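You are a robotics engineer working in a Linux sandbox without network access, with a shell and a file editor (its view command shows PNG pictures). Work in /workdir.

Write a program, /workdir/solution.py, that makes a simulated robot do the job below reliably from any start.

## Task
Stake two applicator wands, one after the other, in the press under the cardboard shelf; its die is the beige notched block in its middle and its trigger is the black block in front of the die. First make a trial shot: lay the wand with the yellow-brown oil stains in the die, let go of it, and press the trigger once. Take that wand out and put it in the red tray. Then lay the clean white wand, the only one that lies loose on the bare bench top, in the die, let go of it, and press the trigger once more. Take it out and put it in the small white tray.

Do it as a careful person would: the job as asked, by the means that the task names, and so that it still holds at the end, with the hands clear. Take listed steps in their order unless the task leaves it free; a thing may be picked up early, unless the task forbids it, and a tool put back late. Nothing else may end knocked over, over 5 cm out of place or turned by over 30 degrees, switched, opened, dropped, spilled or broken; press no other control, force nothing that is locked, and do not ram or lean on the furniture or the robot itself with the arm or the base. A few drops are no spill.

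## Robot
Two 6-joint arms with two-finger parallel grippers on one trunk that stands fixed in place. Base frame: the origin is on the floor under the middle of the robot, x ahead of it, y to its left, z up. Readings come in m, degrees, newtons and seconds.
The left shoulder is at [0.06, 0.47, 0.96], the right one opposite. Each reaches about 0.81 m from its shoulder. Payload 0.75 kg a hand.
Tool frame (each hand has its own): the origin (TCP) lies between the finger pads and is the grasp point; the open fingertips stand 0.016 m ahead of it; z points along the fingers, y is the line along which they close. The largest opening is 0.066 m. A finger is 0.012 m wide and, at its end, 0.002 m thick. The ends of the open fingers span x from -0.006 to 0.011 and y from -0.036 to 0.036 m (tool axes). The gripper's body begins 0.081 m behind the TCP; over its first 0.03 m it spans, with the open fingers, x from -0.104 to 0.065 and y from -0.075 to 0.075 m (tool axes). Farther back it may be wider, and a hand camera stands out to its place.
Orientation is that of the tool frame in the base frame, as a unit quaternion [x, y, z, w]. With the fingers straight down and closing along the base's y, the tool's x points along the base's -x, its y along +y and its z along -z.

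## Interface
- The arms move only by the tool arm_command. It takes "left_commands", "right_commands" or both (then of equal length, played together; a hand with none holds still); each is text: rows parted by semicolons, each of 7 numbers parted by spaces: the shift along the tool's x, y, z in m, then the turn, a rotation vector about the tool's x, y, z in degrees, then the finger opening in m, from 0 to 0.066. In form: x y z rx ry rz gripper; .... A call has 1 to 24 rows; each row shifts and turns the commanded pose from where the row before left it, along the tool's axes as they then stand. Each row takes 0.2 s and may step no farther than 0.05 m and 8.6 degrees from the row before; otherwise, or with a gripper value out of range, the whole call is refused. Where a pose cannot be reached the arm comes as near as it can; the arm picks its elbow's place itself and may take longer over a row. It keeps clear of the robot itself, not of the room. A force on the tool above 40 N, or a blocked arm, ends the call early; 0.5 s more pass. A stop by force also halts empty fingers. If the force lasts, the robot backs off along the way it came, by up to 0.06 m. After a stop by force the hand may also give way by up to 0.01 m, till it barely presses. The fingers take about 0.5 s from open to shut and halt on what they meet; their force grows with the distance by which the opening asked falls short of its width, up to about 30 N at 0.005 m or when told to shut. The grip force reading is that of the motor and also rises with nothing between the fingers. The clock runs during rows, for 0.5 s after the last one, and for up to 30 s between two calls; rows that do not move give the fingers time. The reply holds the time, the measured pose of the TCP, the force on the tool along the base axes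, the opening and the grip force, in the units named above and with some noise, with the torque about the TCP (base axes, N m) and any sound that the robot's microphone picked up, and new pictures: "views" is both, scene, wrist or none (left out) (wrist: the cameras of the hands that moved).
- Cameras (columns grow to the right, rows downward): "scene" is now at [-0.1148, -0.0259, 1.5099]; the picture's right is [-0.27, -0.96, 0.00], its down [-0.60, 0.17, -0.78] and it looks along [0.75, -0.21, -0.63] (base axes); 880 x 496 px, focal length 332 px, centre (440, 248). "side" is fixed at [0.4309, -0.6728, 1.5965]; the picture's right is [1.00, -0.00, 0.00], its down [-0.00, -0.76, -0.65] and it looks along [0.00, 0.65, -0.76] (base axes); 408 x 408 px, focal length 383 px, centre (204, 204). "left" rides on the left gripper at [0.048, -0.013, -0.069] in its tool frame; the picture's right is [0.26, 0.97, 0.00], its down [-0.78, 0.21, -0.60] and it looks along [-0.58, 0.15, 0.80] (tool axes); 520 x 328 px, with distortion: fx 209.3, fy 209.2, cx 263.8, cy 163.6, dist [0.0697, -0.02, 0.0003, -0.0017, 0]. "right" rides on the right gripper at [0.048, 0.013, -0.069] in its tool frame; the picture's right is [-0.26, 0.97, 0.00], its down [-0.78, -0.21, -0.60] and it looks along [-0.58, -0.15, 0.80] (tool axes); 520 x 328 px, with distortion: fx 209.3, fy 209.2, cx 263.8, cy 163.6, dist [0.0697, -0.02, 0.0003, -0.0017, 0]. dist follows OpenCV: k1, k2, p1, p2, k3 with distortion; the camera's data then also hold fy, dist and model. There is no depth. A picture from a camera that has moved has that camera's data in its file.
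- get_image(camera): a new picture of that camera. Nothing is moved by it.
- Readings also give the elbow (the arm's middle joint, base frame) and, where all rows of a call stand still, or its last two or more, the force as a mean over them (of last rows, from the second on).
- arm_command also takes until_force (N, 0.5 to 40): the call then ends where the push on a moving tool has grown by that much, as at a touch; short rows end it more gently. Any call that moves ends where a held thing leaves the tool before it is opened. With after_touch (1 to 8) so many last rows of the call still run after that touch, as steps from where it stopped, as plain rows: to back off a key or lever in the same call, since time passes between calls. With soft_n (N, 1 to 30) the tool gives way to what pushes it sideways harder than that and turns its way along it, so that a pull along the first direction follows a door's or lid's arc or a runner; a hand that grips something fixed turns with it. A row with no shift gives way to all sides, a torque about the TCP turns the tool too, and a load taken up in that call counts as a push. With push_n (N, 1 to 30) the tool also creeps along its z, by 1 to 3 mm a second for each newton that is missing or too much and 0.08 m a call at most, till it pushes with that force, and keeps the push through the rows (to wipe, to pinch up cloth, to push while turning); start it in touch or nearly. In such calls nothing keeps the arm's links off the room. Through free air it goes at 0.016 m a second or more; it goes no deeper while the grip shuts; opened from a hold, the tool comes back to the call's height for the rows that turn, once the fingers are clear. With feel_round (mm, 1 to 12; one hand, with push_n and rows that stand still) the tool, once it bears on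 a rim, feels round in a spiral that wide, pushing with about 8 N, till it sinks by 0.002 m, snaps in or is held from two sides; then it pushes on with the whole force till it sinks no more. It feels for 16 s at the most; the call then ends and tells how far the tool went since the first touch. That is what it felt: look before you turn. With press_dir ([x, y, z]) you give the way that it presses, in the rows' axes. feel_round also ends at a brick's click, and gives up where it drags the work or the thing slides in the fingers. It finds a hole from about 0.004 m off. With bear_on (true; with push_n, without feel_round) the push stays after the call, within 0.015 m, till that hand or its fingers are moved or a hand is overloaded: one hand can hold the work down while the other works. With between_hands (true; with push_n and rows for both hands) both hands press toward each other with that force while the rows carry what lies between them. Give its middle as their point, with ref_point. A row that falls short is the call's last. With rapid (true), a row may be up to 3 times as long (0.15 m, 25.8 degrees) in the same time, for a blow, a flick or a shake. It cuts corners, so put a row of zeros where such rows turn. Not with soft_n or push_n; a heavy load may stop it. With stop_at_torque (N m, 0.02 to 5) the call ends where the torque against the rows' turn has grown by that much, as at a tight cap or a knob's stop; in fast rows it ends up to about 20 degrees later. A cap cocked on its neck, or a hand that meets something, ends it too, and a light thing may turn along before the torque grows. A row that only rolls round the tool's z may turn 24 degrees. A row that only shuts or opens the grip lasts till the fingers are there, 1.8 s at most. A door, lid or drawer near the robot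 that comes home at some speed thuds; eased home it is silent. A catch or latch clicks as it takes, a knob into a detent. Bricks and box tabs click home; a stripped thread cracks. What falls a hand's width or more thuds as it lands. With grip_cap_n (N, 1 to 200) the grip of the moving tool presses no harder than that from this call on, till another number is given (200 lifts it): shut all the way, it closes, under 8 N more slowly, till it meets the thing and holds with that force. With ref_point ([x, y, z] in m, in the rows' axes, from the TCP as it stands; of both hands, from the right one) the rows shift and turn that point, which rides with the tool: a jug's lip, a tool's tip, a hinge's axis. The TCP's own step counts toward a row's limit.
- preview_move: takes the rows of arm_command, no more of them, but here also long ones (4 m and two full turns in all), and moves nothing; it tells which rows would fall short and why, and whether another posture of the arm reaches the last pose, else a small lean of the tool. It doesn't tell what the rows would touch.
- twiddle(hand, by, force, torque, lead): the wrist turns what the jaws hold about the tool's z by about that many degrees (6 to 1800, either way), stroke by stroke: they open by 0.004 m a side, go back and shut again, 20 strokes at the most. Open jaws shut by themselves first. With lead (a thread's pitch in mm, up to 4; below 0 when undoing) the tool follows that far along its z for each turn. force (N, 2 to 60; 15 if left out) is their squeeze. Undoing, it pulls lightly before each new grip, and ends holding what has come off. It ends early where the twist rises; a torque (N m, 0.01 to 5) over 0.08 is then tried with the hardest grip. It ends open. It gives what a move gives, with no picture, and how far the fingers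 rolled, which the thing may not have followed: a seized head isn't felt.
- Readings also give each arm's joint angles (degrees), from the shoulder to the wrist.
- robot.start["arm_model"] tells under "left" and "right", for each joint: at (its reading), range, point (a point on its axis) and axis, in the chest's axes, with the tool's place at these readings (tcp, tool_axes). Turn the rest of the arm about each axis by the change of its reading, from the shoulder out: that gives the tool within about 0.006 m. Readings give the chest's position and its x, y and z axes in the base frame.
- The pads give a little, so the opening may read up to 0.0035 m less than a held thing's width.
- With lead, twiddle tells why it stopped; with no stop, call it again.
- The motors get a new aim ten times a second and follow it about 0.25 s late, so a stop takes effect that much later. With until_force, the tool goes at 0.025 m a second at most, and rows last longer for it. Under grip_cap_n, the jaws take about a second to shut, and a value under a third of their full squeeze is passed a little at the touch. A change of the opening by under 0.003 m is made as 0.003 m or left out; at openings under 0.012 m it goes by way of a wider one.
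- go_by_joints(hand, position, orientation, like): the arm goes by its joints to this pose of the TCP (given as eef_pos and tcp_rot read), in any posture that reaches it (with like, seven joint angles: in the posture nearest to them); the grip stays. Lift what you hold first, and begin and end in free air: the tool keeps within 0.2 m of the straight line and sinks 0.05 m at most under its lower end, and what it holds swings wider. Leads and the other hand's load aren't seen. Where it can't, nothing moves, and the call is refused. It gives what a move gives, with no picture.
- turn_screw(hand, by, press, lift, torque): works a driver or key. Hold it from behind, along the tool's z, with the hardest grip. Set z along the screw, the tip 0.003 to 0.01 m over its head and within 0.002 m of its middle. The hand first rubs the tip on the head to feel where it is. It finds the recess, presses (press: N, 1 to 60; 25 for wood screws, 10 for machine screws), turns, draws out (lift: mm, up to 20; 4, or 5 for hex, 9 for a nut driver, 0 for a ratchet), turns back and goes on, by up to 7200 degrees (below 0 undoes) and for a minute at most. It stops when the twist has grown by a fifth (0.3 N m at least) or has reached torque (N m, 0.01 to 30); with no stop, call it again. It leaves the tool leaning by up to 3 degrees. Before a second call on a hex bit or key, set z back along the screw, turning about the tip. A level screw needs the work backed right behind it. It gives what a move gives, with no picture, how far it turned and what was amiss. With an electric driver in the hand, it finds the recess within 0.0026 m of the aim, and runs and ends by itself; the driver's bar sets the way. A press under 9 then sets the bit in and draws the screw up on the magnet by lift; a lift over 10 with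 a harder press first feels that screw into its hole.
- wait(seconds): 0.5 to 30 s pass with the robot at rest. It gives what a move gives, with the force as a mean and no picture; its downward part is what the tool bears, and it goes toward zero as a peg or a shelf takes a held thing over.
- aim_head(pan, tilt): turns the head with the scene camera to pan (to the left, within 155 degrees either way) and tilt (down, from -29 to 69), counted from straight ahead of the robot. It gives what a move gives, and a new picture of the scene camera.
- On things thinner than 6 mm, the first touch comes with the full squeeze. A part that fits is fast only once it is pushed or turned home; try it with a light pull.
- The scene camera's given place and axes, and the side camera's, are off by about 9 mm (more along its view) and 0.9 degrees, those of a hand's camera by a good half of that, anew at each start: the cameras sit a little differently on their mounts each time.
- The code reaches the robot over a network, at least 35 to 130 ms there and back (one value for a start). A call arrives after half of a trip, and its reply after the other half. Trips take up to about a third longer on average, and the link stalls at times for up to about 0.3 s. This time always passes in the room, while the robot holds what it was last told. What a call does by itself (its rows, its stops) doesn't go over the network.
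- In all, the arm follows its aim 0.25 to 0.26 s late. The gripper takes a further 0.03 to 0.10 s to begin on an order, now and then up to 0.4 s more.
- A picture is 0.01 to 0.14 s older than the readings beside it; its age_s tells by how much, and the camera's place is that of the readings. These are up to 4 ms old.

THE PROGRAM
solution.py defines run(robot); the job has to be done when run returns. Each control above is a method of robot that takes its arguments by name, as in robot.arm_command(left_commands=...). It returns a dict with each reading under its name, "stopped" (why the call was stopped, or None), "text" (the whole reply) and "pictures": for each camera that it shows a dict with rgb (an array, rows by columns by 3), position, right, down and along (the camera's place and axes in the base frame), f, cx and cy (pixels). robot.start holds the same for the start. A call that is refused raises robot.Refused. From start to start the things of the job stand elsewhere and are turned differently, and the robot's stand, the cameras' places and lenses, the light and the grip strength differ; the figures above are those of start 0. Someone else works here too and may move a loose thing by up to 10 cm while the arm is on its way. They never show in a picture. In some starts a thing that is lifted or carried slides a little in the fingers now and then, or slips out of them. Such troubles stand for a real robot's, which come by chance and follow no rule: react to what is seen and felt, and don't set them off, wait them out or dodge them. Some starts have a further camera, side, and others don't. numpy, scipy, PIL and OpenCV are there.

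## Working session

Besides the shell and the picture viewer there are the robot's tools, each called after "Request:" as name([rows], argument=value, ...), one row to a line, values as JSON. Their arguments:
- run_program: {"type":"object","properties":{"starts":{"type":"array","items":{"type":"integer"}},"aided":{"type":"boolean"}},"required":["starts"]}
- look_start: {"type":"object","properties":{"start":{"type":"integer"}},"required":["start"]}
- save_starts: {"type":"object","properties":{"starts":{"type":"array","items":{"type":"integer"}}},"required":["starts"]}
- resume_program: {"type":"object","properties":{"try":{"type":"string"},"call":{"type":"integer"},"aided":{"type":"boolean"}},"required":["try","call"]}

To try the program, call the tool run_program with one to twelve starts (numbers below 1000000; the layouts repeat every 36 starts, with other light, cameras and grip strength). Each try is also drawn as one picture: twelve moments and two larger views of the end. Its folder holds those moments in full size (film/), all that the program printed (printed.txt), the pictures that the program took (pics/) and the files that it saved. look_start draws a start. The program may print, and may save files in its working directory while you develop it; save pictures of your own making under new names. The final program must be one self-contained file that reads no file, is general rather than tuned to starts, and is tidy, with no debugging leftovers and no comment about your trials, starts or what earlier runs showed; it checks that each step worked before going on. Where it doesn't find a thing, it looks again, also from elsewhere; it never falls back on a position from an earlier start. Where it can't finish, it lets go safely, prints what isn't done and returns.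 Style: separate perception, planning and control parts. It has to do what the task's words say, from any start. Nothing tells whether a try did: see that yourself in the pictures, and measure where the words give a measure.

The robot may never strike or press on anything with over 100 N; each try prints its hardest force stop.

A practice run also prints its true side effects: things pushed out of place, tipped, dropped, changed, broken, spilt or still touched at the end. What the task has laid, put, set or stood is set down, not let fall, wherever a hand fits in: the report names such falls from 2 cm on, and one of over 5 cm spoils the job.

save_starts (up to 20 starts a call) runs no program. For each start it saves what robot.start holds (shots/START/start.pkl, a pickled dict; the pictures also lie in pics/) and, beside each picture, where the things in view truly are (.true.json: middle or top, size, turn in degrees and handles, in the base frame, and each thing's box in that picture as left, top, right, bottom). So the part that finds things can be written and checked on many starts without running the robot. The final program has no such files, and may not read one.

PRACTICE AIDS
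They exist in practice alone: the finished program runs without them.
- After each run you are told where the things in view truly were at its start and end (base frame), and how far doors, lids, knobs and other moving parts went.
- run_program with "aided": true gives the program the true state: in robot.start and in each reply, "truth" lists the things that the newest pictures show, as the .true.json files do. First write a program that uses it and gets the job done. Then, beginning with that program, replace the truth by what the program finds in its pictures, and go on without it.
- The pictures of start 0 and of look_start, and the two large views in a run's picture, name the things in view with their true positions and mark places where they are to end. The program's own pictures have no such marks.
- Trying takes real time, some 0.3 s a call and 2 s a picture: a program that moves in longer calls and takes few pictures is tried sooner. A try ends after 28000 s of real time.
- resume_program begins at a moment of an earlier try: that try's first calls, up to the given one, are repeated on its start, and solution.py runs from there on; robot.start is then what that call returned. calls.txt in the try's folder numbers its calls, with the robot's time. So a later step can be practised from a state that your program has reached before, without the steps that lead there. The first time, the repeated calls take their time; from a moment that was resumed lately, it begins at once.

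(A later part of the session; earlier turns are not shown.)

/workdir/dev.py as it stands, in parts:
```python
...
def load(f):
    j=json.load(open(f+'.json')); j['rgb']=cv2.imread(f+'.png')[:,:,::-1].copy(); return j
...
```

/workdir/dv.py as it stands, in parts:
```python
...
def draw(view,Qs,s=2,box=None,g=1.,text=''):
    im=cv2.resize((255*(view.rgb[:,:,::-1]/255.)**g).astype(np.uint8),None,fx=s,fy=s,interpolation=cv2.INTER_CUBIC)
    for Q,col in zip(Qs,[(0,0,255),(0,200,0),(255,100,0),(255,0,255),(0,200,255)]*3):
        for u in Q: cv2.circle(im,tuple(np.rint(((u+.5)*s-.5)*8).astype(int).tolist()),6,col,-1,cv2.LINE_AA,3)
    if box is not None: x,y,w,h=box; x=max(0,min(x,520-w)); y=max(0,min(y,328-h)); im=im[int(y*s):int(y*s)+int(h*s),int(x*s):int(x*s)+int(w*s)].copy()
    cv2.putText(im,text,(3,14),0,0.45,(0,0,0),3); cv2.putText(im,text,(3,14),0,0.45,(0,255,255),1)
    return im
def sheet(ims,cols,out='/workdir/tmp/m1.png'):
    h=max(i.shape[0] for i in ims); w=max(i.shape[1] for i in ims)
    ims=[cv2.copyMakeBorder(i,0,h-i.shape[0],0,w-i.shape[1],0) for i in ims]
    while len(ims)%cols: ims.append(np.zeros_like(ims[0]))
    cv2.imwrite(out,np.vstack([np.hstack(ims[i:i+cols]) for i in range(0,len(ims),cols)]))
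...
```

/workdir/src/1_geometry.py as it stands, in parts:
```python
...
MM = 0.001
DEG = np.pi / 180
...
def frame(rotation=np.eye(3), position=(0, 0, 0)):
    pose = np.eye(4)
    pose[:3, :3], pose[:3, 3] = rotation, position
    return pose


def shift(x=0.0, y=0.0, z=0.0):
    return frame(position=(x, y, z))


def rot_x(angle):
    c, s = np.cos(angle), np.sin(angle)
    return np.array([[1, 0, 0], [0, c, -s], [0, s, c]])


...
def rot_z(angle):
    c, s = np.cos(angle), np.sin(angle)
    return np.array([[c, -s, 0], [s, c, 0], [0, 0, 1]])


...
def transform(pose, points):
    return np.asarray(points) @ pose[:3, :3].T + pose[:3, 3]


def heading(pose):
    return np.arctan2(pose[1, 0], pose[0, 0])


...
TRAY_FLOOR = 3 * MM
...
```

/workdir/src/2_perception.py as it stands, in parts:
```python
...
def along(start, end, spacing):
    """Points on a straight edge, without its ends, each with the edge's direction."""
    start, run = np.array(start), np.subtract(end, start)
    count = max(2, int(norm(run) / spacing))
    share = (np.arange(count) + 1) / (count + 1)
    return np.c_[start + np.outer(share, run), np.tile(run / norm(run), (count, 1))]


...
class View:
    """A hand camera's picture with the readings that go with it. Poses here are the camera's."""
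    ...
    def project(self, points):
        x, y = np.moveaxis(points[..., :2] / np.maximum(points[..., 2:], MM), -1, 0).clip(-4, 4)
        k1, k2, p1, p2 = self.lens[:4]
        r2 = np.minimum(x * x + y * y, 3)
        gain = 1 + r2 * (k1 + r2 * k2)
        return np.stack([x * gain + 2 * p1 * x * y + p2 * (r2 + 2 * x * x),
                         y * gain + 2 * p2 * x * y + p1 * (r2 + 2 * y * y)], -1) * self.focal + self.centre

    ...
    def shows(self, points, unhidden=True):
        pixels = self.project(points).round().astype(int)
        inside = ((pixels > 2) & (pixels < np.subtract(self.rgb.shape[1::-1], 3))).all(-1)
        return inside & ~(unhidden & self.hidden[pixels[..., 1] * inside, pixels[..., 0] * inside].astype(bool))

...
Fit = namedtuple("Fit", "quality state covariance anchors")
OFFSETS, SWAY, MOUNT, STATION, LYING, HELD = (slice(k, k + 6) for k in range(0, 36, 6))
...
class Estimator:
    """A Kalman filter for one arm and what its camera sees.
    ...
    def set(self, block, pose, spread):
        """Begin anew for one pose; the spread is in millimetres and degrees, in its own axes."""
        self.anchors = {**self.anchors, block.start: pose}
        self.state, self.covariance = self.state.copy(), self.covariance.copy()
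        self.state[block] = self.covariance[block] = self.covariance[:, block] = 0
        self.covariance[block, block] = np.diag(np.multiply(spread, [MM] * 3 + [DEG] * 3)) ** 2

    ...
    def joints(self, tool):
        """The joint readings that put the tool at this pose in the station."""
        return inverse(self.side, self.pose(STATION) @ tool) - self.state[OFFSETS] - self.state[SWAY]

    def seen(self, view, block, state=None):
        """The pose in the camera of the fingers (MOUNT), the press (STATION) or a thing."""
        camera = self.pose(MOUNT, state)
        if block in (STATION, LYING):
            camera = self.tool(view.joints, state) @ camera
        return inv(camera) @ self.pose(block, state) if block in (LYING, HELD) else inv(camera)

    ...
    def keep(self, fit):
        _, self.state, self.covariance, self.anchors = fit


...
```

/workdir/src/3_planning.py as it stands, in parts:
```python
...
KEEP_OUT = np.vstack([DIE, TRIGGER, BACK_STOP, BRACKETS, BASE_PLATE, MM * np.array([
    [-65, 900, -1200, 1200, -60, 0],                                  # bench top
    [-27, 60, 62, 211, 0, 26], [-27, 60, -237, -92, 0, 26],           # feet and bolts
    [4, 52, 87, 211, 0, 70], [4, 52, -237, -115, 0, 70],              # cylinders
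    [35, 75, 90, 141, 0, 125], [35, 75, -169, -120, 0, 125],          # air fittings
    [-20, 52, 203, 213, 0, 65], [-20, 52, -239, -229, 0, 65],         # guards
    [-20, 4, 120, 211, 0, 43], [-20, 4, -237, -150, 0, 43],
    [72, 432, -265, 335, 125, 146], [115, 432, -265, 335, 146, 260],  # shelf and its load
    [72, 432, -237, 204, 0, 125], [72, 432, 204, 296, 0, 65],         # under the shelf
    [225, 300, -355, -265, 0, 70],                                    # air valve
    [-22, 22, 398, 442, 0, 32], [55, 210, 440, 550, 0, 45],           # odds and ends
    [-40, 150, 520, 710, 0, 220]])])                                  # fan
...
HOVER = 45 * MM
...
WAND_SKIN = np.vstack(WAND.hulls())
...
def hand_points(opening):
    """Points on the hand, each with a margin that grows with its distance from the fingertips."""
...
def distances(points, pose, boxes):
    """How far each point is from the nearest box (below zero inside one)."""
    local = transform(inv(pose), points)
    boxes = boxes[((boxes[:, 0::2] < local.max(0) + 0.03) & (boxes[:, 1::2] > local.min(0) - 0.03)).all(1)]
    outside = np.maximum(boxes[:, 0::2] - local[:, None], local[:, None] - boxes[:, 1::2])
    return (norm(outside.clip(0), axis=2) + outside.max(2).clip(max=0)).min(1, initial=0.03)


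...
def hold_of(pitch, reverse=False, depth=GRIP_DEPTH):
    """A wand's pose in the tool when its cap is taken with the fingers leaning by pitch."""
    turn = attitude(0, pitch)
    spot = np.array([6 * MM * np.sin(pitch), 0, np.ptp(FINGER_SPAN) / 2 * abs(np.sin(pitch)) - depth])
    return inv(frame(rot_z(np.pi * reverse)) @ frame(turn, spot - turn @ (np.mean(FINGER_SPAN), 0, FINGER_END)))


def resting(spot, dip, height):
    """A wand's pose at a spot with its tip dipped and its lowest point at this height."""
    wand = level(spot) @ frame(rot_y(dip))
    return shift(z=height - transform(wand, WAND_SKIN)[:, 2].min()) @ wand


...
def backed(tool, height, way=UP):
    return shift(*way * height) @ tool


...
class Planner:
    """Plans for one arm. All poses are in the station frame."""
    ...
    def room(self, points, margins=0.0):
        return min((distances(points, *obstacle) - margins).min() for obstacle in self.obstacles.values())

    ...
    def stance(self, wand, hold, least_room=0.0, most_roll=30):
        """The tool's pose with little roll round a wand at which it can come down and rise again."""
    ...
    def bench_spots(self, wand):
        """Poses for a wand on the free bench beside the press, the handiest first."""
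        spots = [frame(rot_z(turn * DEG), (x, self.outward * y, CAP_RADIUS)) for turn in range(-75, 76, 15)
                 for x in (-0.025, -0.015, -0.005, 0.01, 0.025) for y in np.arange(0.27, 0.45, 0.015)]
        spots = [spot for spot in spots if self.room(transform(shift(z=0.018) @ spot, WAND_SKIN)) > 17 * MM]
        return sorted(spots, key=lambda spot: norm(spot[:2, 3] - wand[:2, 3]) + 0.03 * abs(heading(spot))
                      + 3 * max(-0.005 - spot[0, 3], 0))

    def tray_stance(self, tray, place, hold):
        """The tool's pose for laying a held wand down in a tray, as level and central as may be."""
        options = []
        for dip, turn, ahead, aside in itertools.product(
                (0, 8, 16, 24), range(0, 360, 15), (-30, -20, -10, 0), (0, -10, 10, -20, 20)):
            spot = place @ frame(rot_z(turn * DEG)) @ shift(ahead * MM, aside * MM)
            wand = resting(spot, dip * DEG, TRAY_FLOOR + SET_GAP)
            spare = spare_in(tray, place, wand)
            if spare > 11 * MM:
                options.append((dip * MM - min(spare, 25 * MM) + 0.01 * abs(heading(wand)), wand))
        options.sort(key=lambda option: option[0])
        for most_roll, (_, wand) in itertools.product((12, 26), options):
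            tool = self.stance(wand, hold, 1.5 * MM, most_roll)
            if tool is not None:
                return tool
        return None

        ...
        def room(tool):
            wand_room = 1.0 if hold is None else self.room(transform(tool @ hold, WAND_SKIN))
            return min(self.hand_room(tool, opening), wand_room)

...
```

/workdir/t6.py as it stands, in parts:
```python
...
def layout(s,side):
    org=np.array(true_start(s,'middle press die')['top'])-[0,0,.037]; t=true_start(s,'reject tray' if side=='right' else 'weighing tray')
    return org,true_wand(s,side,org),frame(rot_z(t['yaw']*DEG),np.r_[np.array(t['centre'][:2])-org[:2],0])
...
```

Request:
look_start(start=4)

```text
time: 0.0
left_eef_pos: [0.3111, 0.1699, 1.0707]
left_tcp_rot: [0.0, 1.0, 0.004, -0.003]
left_contact_force: [1.0, -1.0, -0.6]
left_wrist_torque: [-0.01, -0.01, 0.02]
left_opening: 0.066
left_grip_force: 0.1
left_joint angles: [50.0, 6.7, 0.0, 79.6, 0.0, 94.4, 50.0]
left_elbow: [0.121, 0.398, 1.2508]
right_eef_pos: [0.3459, -0.0741, 1.017]
right_tcp_rot: [-0.001, 1.0, -0.006, -0.004]
right_contact_force: [0.5, 0.2, 0.4]
right_wrist_torque: [-0.01, -0.01, 0.02]
right_opening: 0.066
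right_grip_force: 0.0
right_joint angles: [54.1, 27.7, 0.0, 58.7, 0.0, 94.5, 54.0]
right_elbow: [0.1721, -0.314, 1.1981]
chest position: [-0.0001, 0.0, 0.9602]
chest axes: [[1.0, 0.0, 0.0], [0.0, 1.0, 0.0], [0.0, 0.0, 1.0]]
head pan, tilt: [4.0, 43.4]
pictures: runs/016_start4/pics/000_scene.png, runs/016_start4/pics/000_right.png, runs/016_start4/pics/000_left.png, runs/016_start4/pics/000_side.png
```

```bash
cd /workdir; python3 - <<'E'
from dv import *
L=pickle.load(open(glob.glob('runs/011*/log.pkl')[0],'rb'))
ims=[]
for n in (119,121):
    e=[e for e in L if e['n']==n and 'r' in e][0]; t=[t for t in L if t['n']==n and t['name']=='track'][-1]
    est=Estimator('left',L[0]['r']); est.keep(Fit(*t['fit'])); v=View(e['r'],'left'); cam=est.seen(v,STATION); Q=[]
    for b in KEEP_OUT:
        if b[3]>.28 and b[5]>0:
            P=np.vstack([along(*[np.array([b[0+i],b[2+j],b[4+k]]) for i,j,k in pair],.004)[:,:3] for pair in itertools.combinations(itertools.product((0,1),repeat=3),2) if sum(x!=y for x,y in zip(*pair))==1])
            P=transform(cam,P); Q.append(v.project(P[v.shows(P,False)&(P[:,2]>.02)]))
    ims.append(draw(v,Q,2.6))
sheet(ims,1)
E
```

```text
(no output)
```

View /workdir/tmp/m1.png

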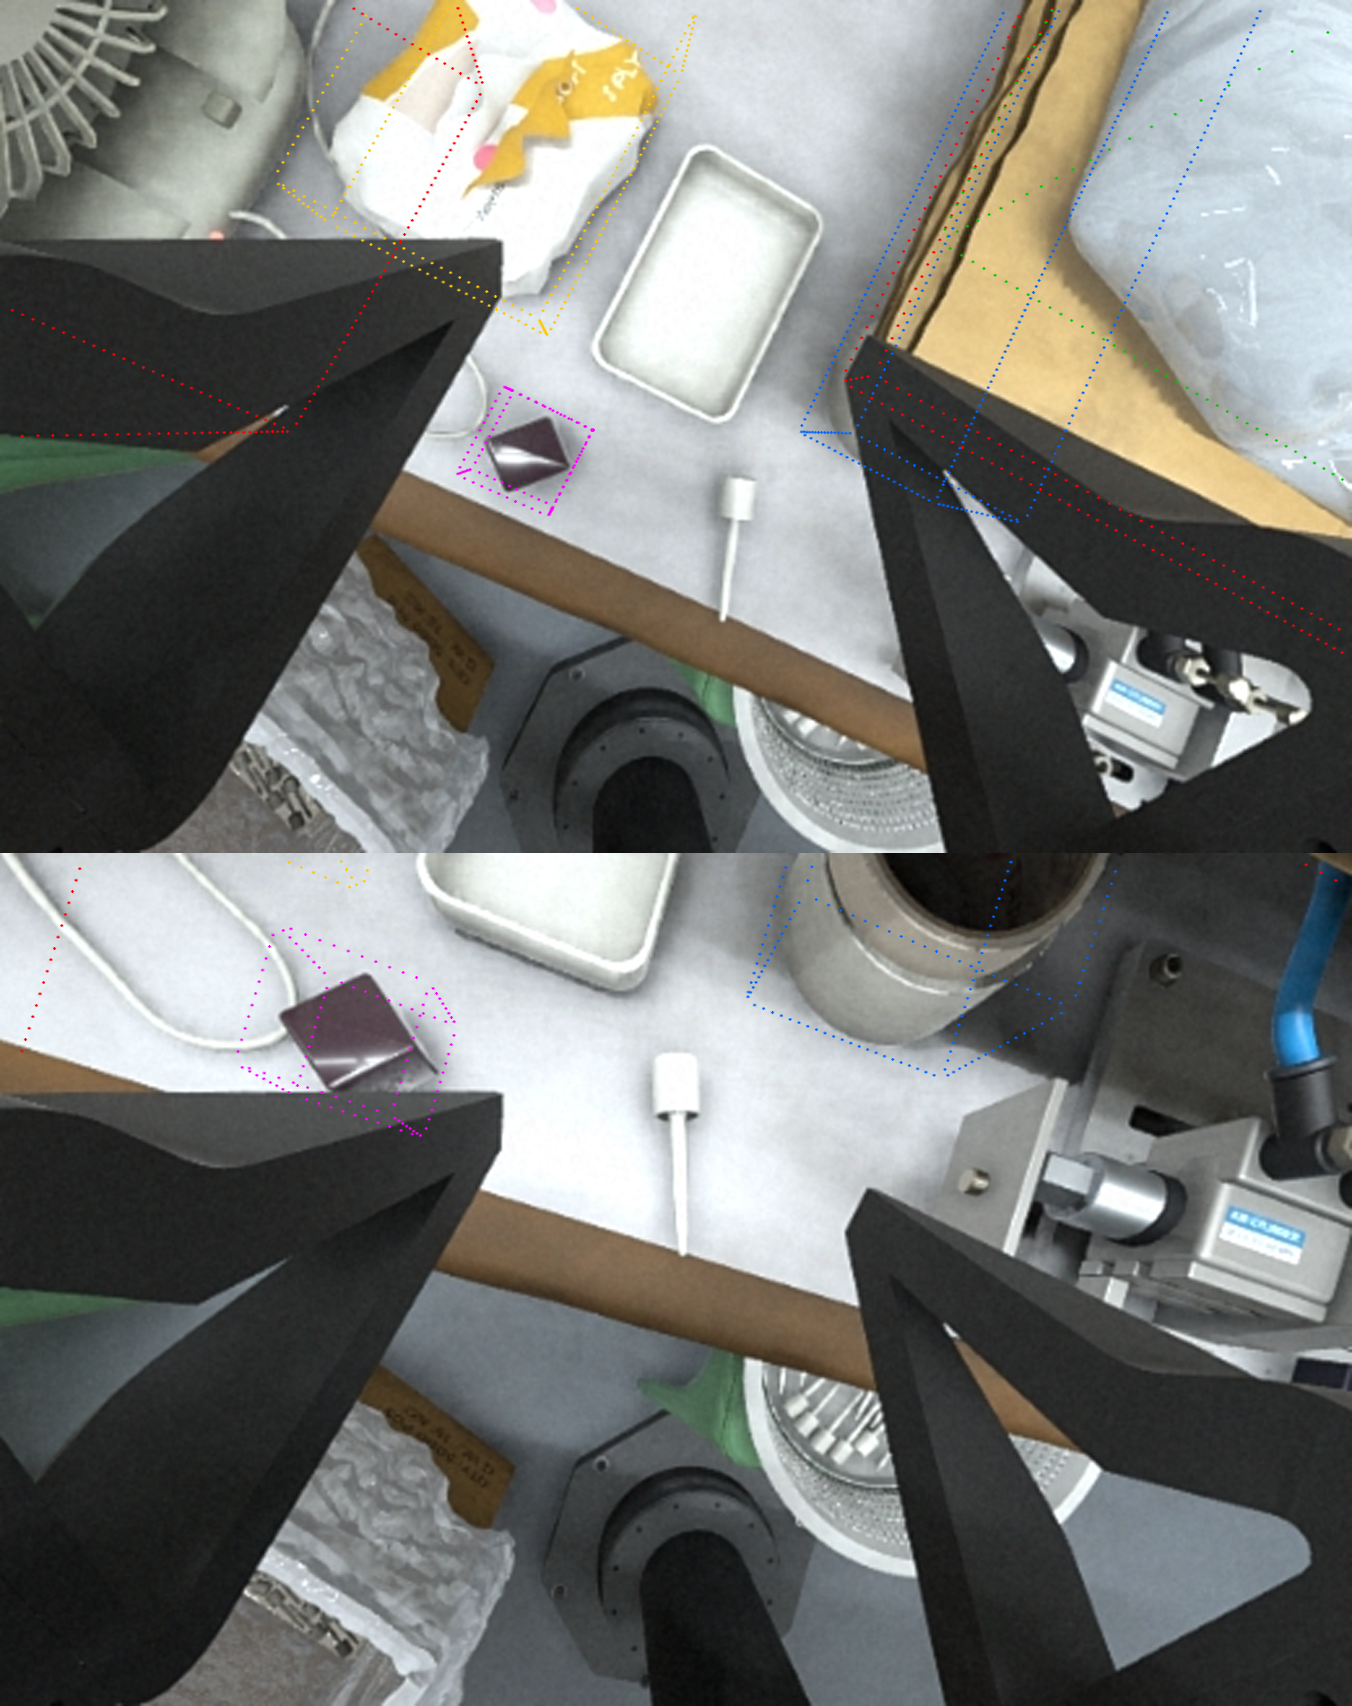

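```bash
cd /workdir; cat > t15.py <<'E'
from t6 import *
for s,opts in ((4,[(0,-10,-38,0,-12,6),(0,-20,-30,0,-6,6),(0,-20,-38,0,0,2.5)]),(28,[(10,-10,-30,10,-18,6),(0,-20,-30,10,-6,2.5),(0,-30,-30,0,0,2.5)])):
    org,W,place=layout(s,'left'); est=Estimator('left',st); est.set(STATION,shift(*org),(1,)*6); P=Planner(est)
    for dip,turn,ahead,aside,roll,gap in opts:
        w=resting(shift(*place[:3,3])@frame(rot_z(turn*DEG))@shift(ahead*MM,aside*MM),dip*DEG,TRAY_FLOOR+gap*MM); T=w@frame(rot_x(roll*DEG))@inv(hold_of(35*DEG))
        print(s,(dip,turn,ahead,aside,roll,gap),(est.joints(T)/DEG).round())
        for p in (T,backed(T,HOVER)):
            pts,mg=hand_points(.026); Q=transform(p,pts)
            for b in KEEP_OUT:
                d=distances(Q,np.eye(4),b[None])-mg
                if d.min()<.004: print('   ',(b*1000).astype(int),'%.0f'%(d.min()*1000),(pts[d.argmin()]*1000).round())
E
python3 t15.py; cat body.py | head -30
```

```text
4 (0, -10, -38, 0, -12, 6) [   2.   46.   95.  -72.   17. -106.]
    [  72  432 -265  335  125  146] 2 [ 30.  61. -81.]
    [  72  432 -265  335  125  146] 1 [ 24.  50. -64.]
4 (0, -20, -30, 0, -6, 6) [   3.   48.   91.  -61.   20. -104.]
    [-22  22 398 442   0  32] -2 [-115.  -12.  -92.]
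    [ 55 210 440 550   0  45] -1 [-25. -44. -49.]
    [  72  432 -265  335  125  146] 2 [ 24.  50. -64.]
    [ 115  432 -265  335  146  260] 3 [ 70.  35. -60.]
4 (0, -20, -38, 0, 0, 2.5) [  1.  47.  95. -64.  13. -99.]
    [  72  432 -265  335  125  146] -2 [ 70.  35. -72.]
    [-22  22 398 442   0  32] 0 [-101.  -12.  -92.]
    [ 55 210 440 550   0  45] -0 [-25. -44. -49.]
    [  72  432 -265  335  125  146] 1 [ 57.  35. -60.]
28 (10, -10, -30, 10, -18, 6) [  -1.   54.   74.  -36.   33. -151.]
    [  72  432 -265  335  125  146] -0 [  6.  75. -81.]
    [ 115  432 -265  335  146  260] 3 [ 30.  75. -96.]
    [ 55 210 440 550   0  45] -1 [-21. -39. -39.]
    [ 115  432 -265  335  146  260] -0 [ 30.  75. -81.]
28 (0, -20, -30, 10, -6, 2.5) [  -2.   53.   82.  -49.   20. -121.]
    [  72  432 -265  335  125  146] -3 [ 30.  75. -96.]
    [-22  22 398 442   0  32] -12 [-115.    0.  -92.]
    [ 55 210 440 550   0  45] -8 [-21. -39. -39.]
    [  72  432 -265  335  125  146] -0 [  6.  75. -81.]
28 (0, -30, -30, 0, 0, 2.5) [  -2.   53.   81.  -48.   21. -110.]
    [  72  432 -265  335  125  146] -2 [ 30.  75. -96.]
    [-22  22 398 442   0  32] -12 [-115.   25.  -92.]
    [ 55 210 440 550   0  45] -6 [-21. -39. -39.]
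    [-40 150 520 710   0 220] 2 [ -35.  -35. -230.]
    [  72  432 -265  335  125  146] -3 [ 18.  75. -81.]
    [ 115  432 -265  335  146  260] 2 [ 70.  35. -60.]

def run(robot):
    r=Arm(robot,'right'); l=Arm(robot,'left')
    o=np.array(truth(robot.start,'middle press die')['top'])-[0,0,0.037]
    LOG.append(dict(side='',tag='start',r=robot.start))
    V=dict(views='wrist',hold=1)
    l.go([0.30,0.40,1.08]); r.go([0.30,-0.40,1.08])
    for a,sg in ((r,-1),(l,1)):
        a.go([0.38,sg*0.22,1.0],(0,25,0))
        a.go([0.42,sg*0.04,0.96],(0,38,-sg*10),**V,tag='press')
        a.go(o+[-.045,sg*.01,0.115],(0,35,-sg*(30 if sg>0 and o[1]<-.07 else 20)),**V,tag='press')
        a.go(o+[-0.06,sg*.1,0.16],(0,35,-sg*10))
        if sg<0:
            a.go(o+[-0.08,-0.31,0.16],(0,35,0),**V,tag='bench')
            a.go(o+[0.02,-0.39,0.20],(-10,35,0),**V,tag='bench')
            a.go(o+[-0.02,-0.29,0.09],(-90,15,0),**V,tag='wand')
            a.go(o+[-0.05,-0.31,0.16],(-20,25,0))
        else:
            a.go(o+[-0.06,0.31,0.16],(0,35,0),**V,tag='bench')
            a.go(o+[0.02,0.40,0.19],(10,35,0),**V,tag='bench')
            a.go(o+[0.01,0.31,0.07],(19,15,0),**V,tag='wand')
            a.go(o+[-0.03,0.31,0.16],(19,25,0))
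        a.go([0.33,sg*0.36,1.05])
    dump()
```

```bash
cd /workdir; python3 - <<'E'
def sub(f,a,b,n=1):
    s=open(f).read(); assert a in s,(f,a); open(f,'w').write(s.replace(a,b,n))
p='src/3_planning.py'
sub(p,'[72, 432, -265, 335, 125, 146], [115, 432, -265, 335, 146, 260],','[72, 432, -265, 332, 125, 146], [115, 432, -265, 305, 146, 260],')
sub(p,'[-22, 22, 398, 442, 0, 32], [55, 210, 440, 550, 0, 45],','[-18, 18, 402, 438, 0, 27], [60, 210, 450, 550, 0, 42],')
sub(p,'''                (0, 8, 16, 24), range(0, 360, 15), (-30, -20, -10, 0), (0, -10, 10, -20, 20)):''','''                (0, 8, 16, 24), range(0, 360, 10), (-38, -28, -15, 0), (0, -10, 10, -20, 20)):''')
sub(p,'''        for most_roll, (_, wand) in itertools.product((12, 26), options):
            tool = self.stance(wand, hold, 1.5 * MM, most_roll)
''','''        for (least_room, most_roll), (_, wand) in itertools.product(((2 * MM, 12), (-MM, 20)), options):
            tool = self.stance(wand, hold, least_room, most_roll)
''')
sub(p,'''        spots = [spot for spot in spots if self.room(transform(shift(z=0.018) @ spot, WAND_SKIN)) > 17 * MM]
        return sorted(spots, key=lambda spot: norm(spot[:2, 3] - wand[:2, 3]) + 0.03 * abs(heading(spot))
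                      + 3 * max(-0.005 - spot[0, 3], 0))
''','''        spots = [spot for spot in spots if self.room(transform(shift(z=0.018) @ spot, WAND_SKIN)) > 17 * MM]

        def cost(spot):
            after_rolling = spot[0, 3] - 0.04 * abs(spot[1, 0])
            return norm(spot[:2, 3] - wand[:2, 3]) + 0.03 * abs(heading(spot)) + 4 * max(-0.025 - after_rolling, 0)

        return sorted(spots, key=cost)
''')
E
(python3 t6.py "range(0,36,2)" > tmp/a.txt & python3 t6.py "range(1,36,2)" > tmp/b.txt; wait); cat tmp/a.txt tmp/b.txt | grep BAD; cat tmp/a.txt tmp/b.txt | grep ' l ' | sed 's/pick ([^)]*)//' | sort -n | awk '{k=$0; sub(/^ *[0-9]+/,"",k); sub(/t[0-9.]+$/,"",k); if(!(k in S)){S[k]=1; print}}'
```

```text
BAD 17 r pick (-20 -282 20 y-90 p10 r0) set (-30 -285 23 y-0 p10 r0) cap-25 h0 d-0 [12 z68 x-30] die (-22 -1 58 y-0 p33 r6) e38 [17 z103 x-50] room3.4 tray (123 -401 23 y6 p35 r6) [None] t1.2
 0 l  set (-22 318 26 y-151 p10 r4) cap-25 h30 d-20 [24 z95 x-35] die (-22 1 58 y0 p33 r-6) e36 [18 z103 x-50] room3.1 tray (90 378 23 y-20 p35 r-8) [43 z140 x-35] t3.9
 2 l  set (-22 318 26 y-151 p10 r4) cap-25 h30 d-20 [25 z95 x-35] die (-22 3 58 y1 p33 r-18) e37 [19 z110 x-50] room2.9 tray (78 379 26 y0 p35 r-4) [25 z102 x-50] t2.8
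 3 l  set (-22 318 26 y-151 p10 r4) cap-25 h30 d-20 [25 z95 x-35] die (-22 0 58 y0 p33 r-2) e38 [18 z103 x-50] room4.4 tray (77 376 23 y-10 p35 r-8) [45 z140 x-35] t3.4
 4 l  set (-11 346 26 y-166 p10 r2) cap-15 h15 d-20 [22 z95 x-35] die (-22 0 58 y-0 p33 r0) e66 [21 z103 x-50] room4.4 tray (91 373 23 y-10 p35 r-8) [42 z140 x-35] t6.8
 6 l  set (-22 318 26 y-151 p10 r4) cap-25 h30 d-20 [24 z95 x-35] die (-22 0 58 y-0 p33 r0) e50 [18 z103 x-50] room4.4 tray (78 376 23 y-10 p35 r-12) [43 z140 x-35] t4.3
 11 l  set (-22 318 26 y-151 p10 r4) cap-25 h30 d-20 [26 z95 x-35] die (-22 5 58 y1 p33 r-30) e28 [19 z110 x-50] room0.2 tray (78 379 27 y0 p35 r-4) [24 z101 x-50] t2.4
 14 l  set (-11 346 26 y-166 p10 r2) cap-15 h15 d-20 [23 z95 x-35] die (-22 1 58 y0 p33 r-6) e36 [20 z103 x-50] room3.1 tray (98 381 23 y-16 p35 r-10) [44 z140 x-35] t5.6
 18 l  set (-22 318 26 y-151 p10 r4) cap-25 h30 d-20 [24 z95 x-35] die (-22 0 58 y-0 p33 r0) e50 [18 z103 x-50] room4.4 tray (79 369 26 y-17 p27 r-12) [43 z140 x-35] t4.0
 28 l  set (-11 346 26 y-166 p10 r2) cap-15 h15 d-20 [22 z95 x-35] die (-22 0 58 y-0 p33 r0) e50 [20 z103 x-50] room4.4 tray (138 389 35 y-11 p18 r-15) [46 z140 x-35] t13.0
 33 l  set (-22 318 26 y-151 p10 r4) cap-25 h30 d-20 [24 z95 x-35] die (-22 0 58 y-0 p33 r0) e66 [18 z103 x-50] room4.4 tray (77 376 23 y-10 p35 r-8) [41 z140 x-35] t4.4
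 34 l  set (-11 346 26 y-166 p10 r2) cap-15 h15 d-20 [23 z95 x-35] die (-22 1 58 y0 p33 r-6) e36 [20 z103 x-50] room3.1 tray (97 385 26 y-26 p27 r-4) [45 z140 x-35] t4.2
```

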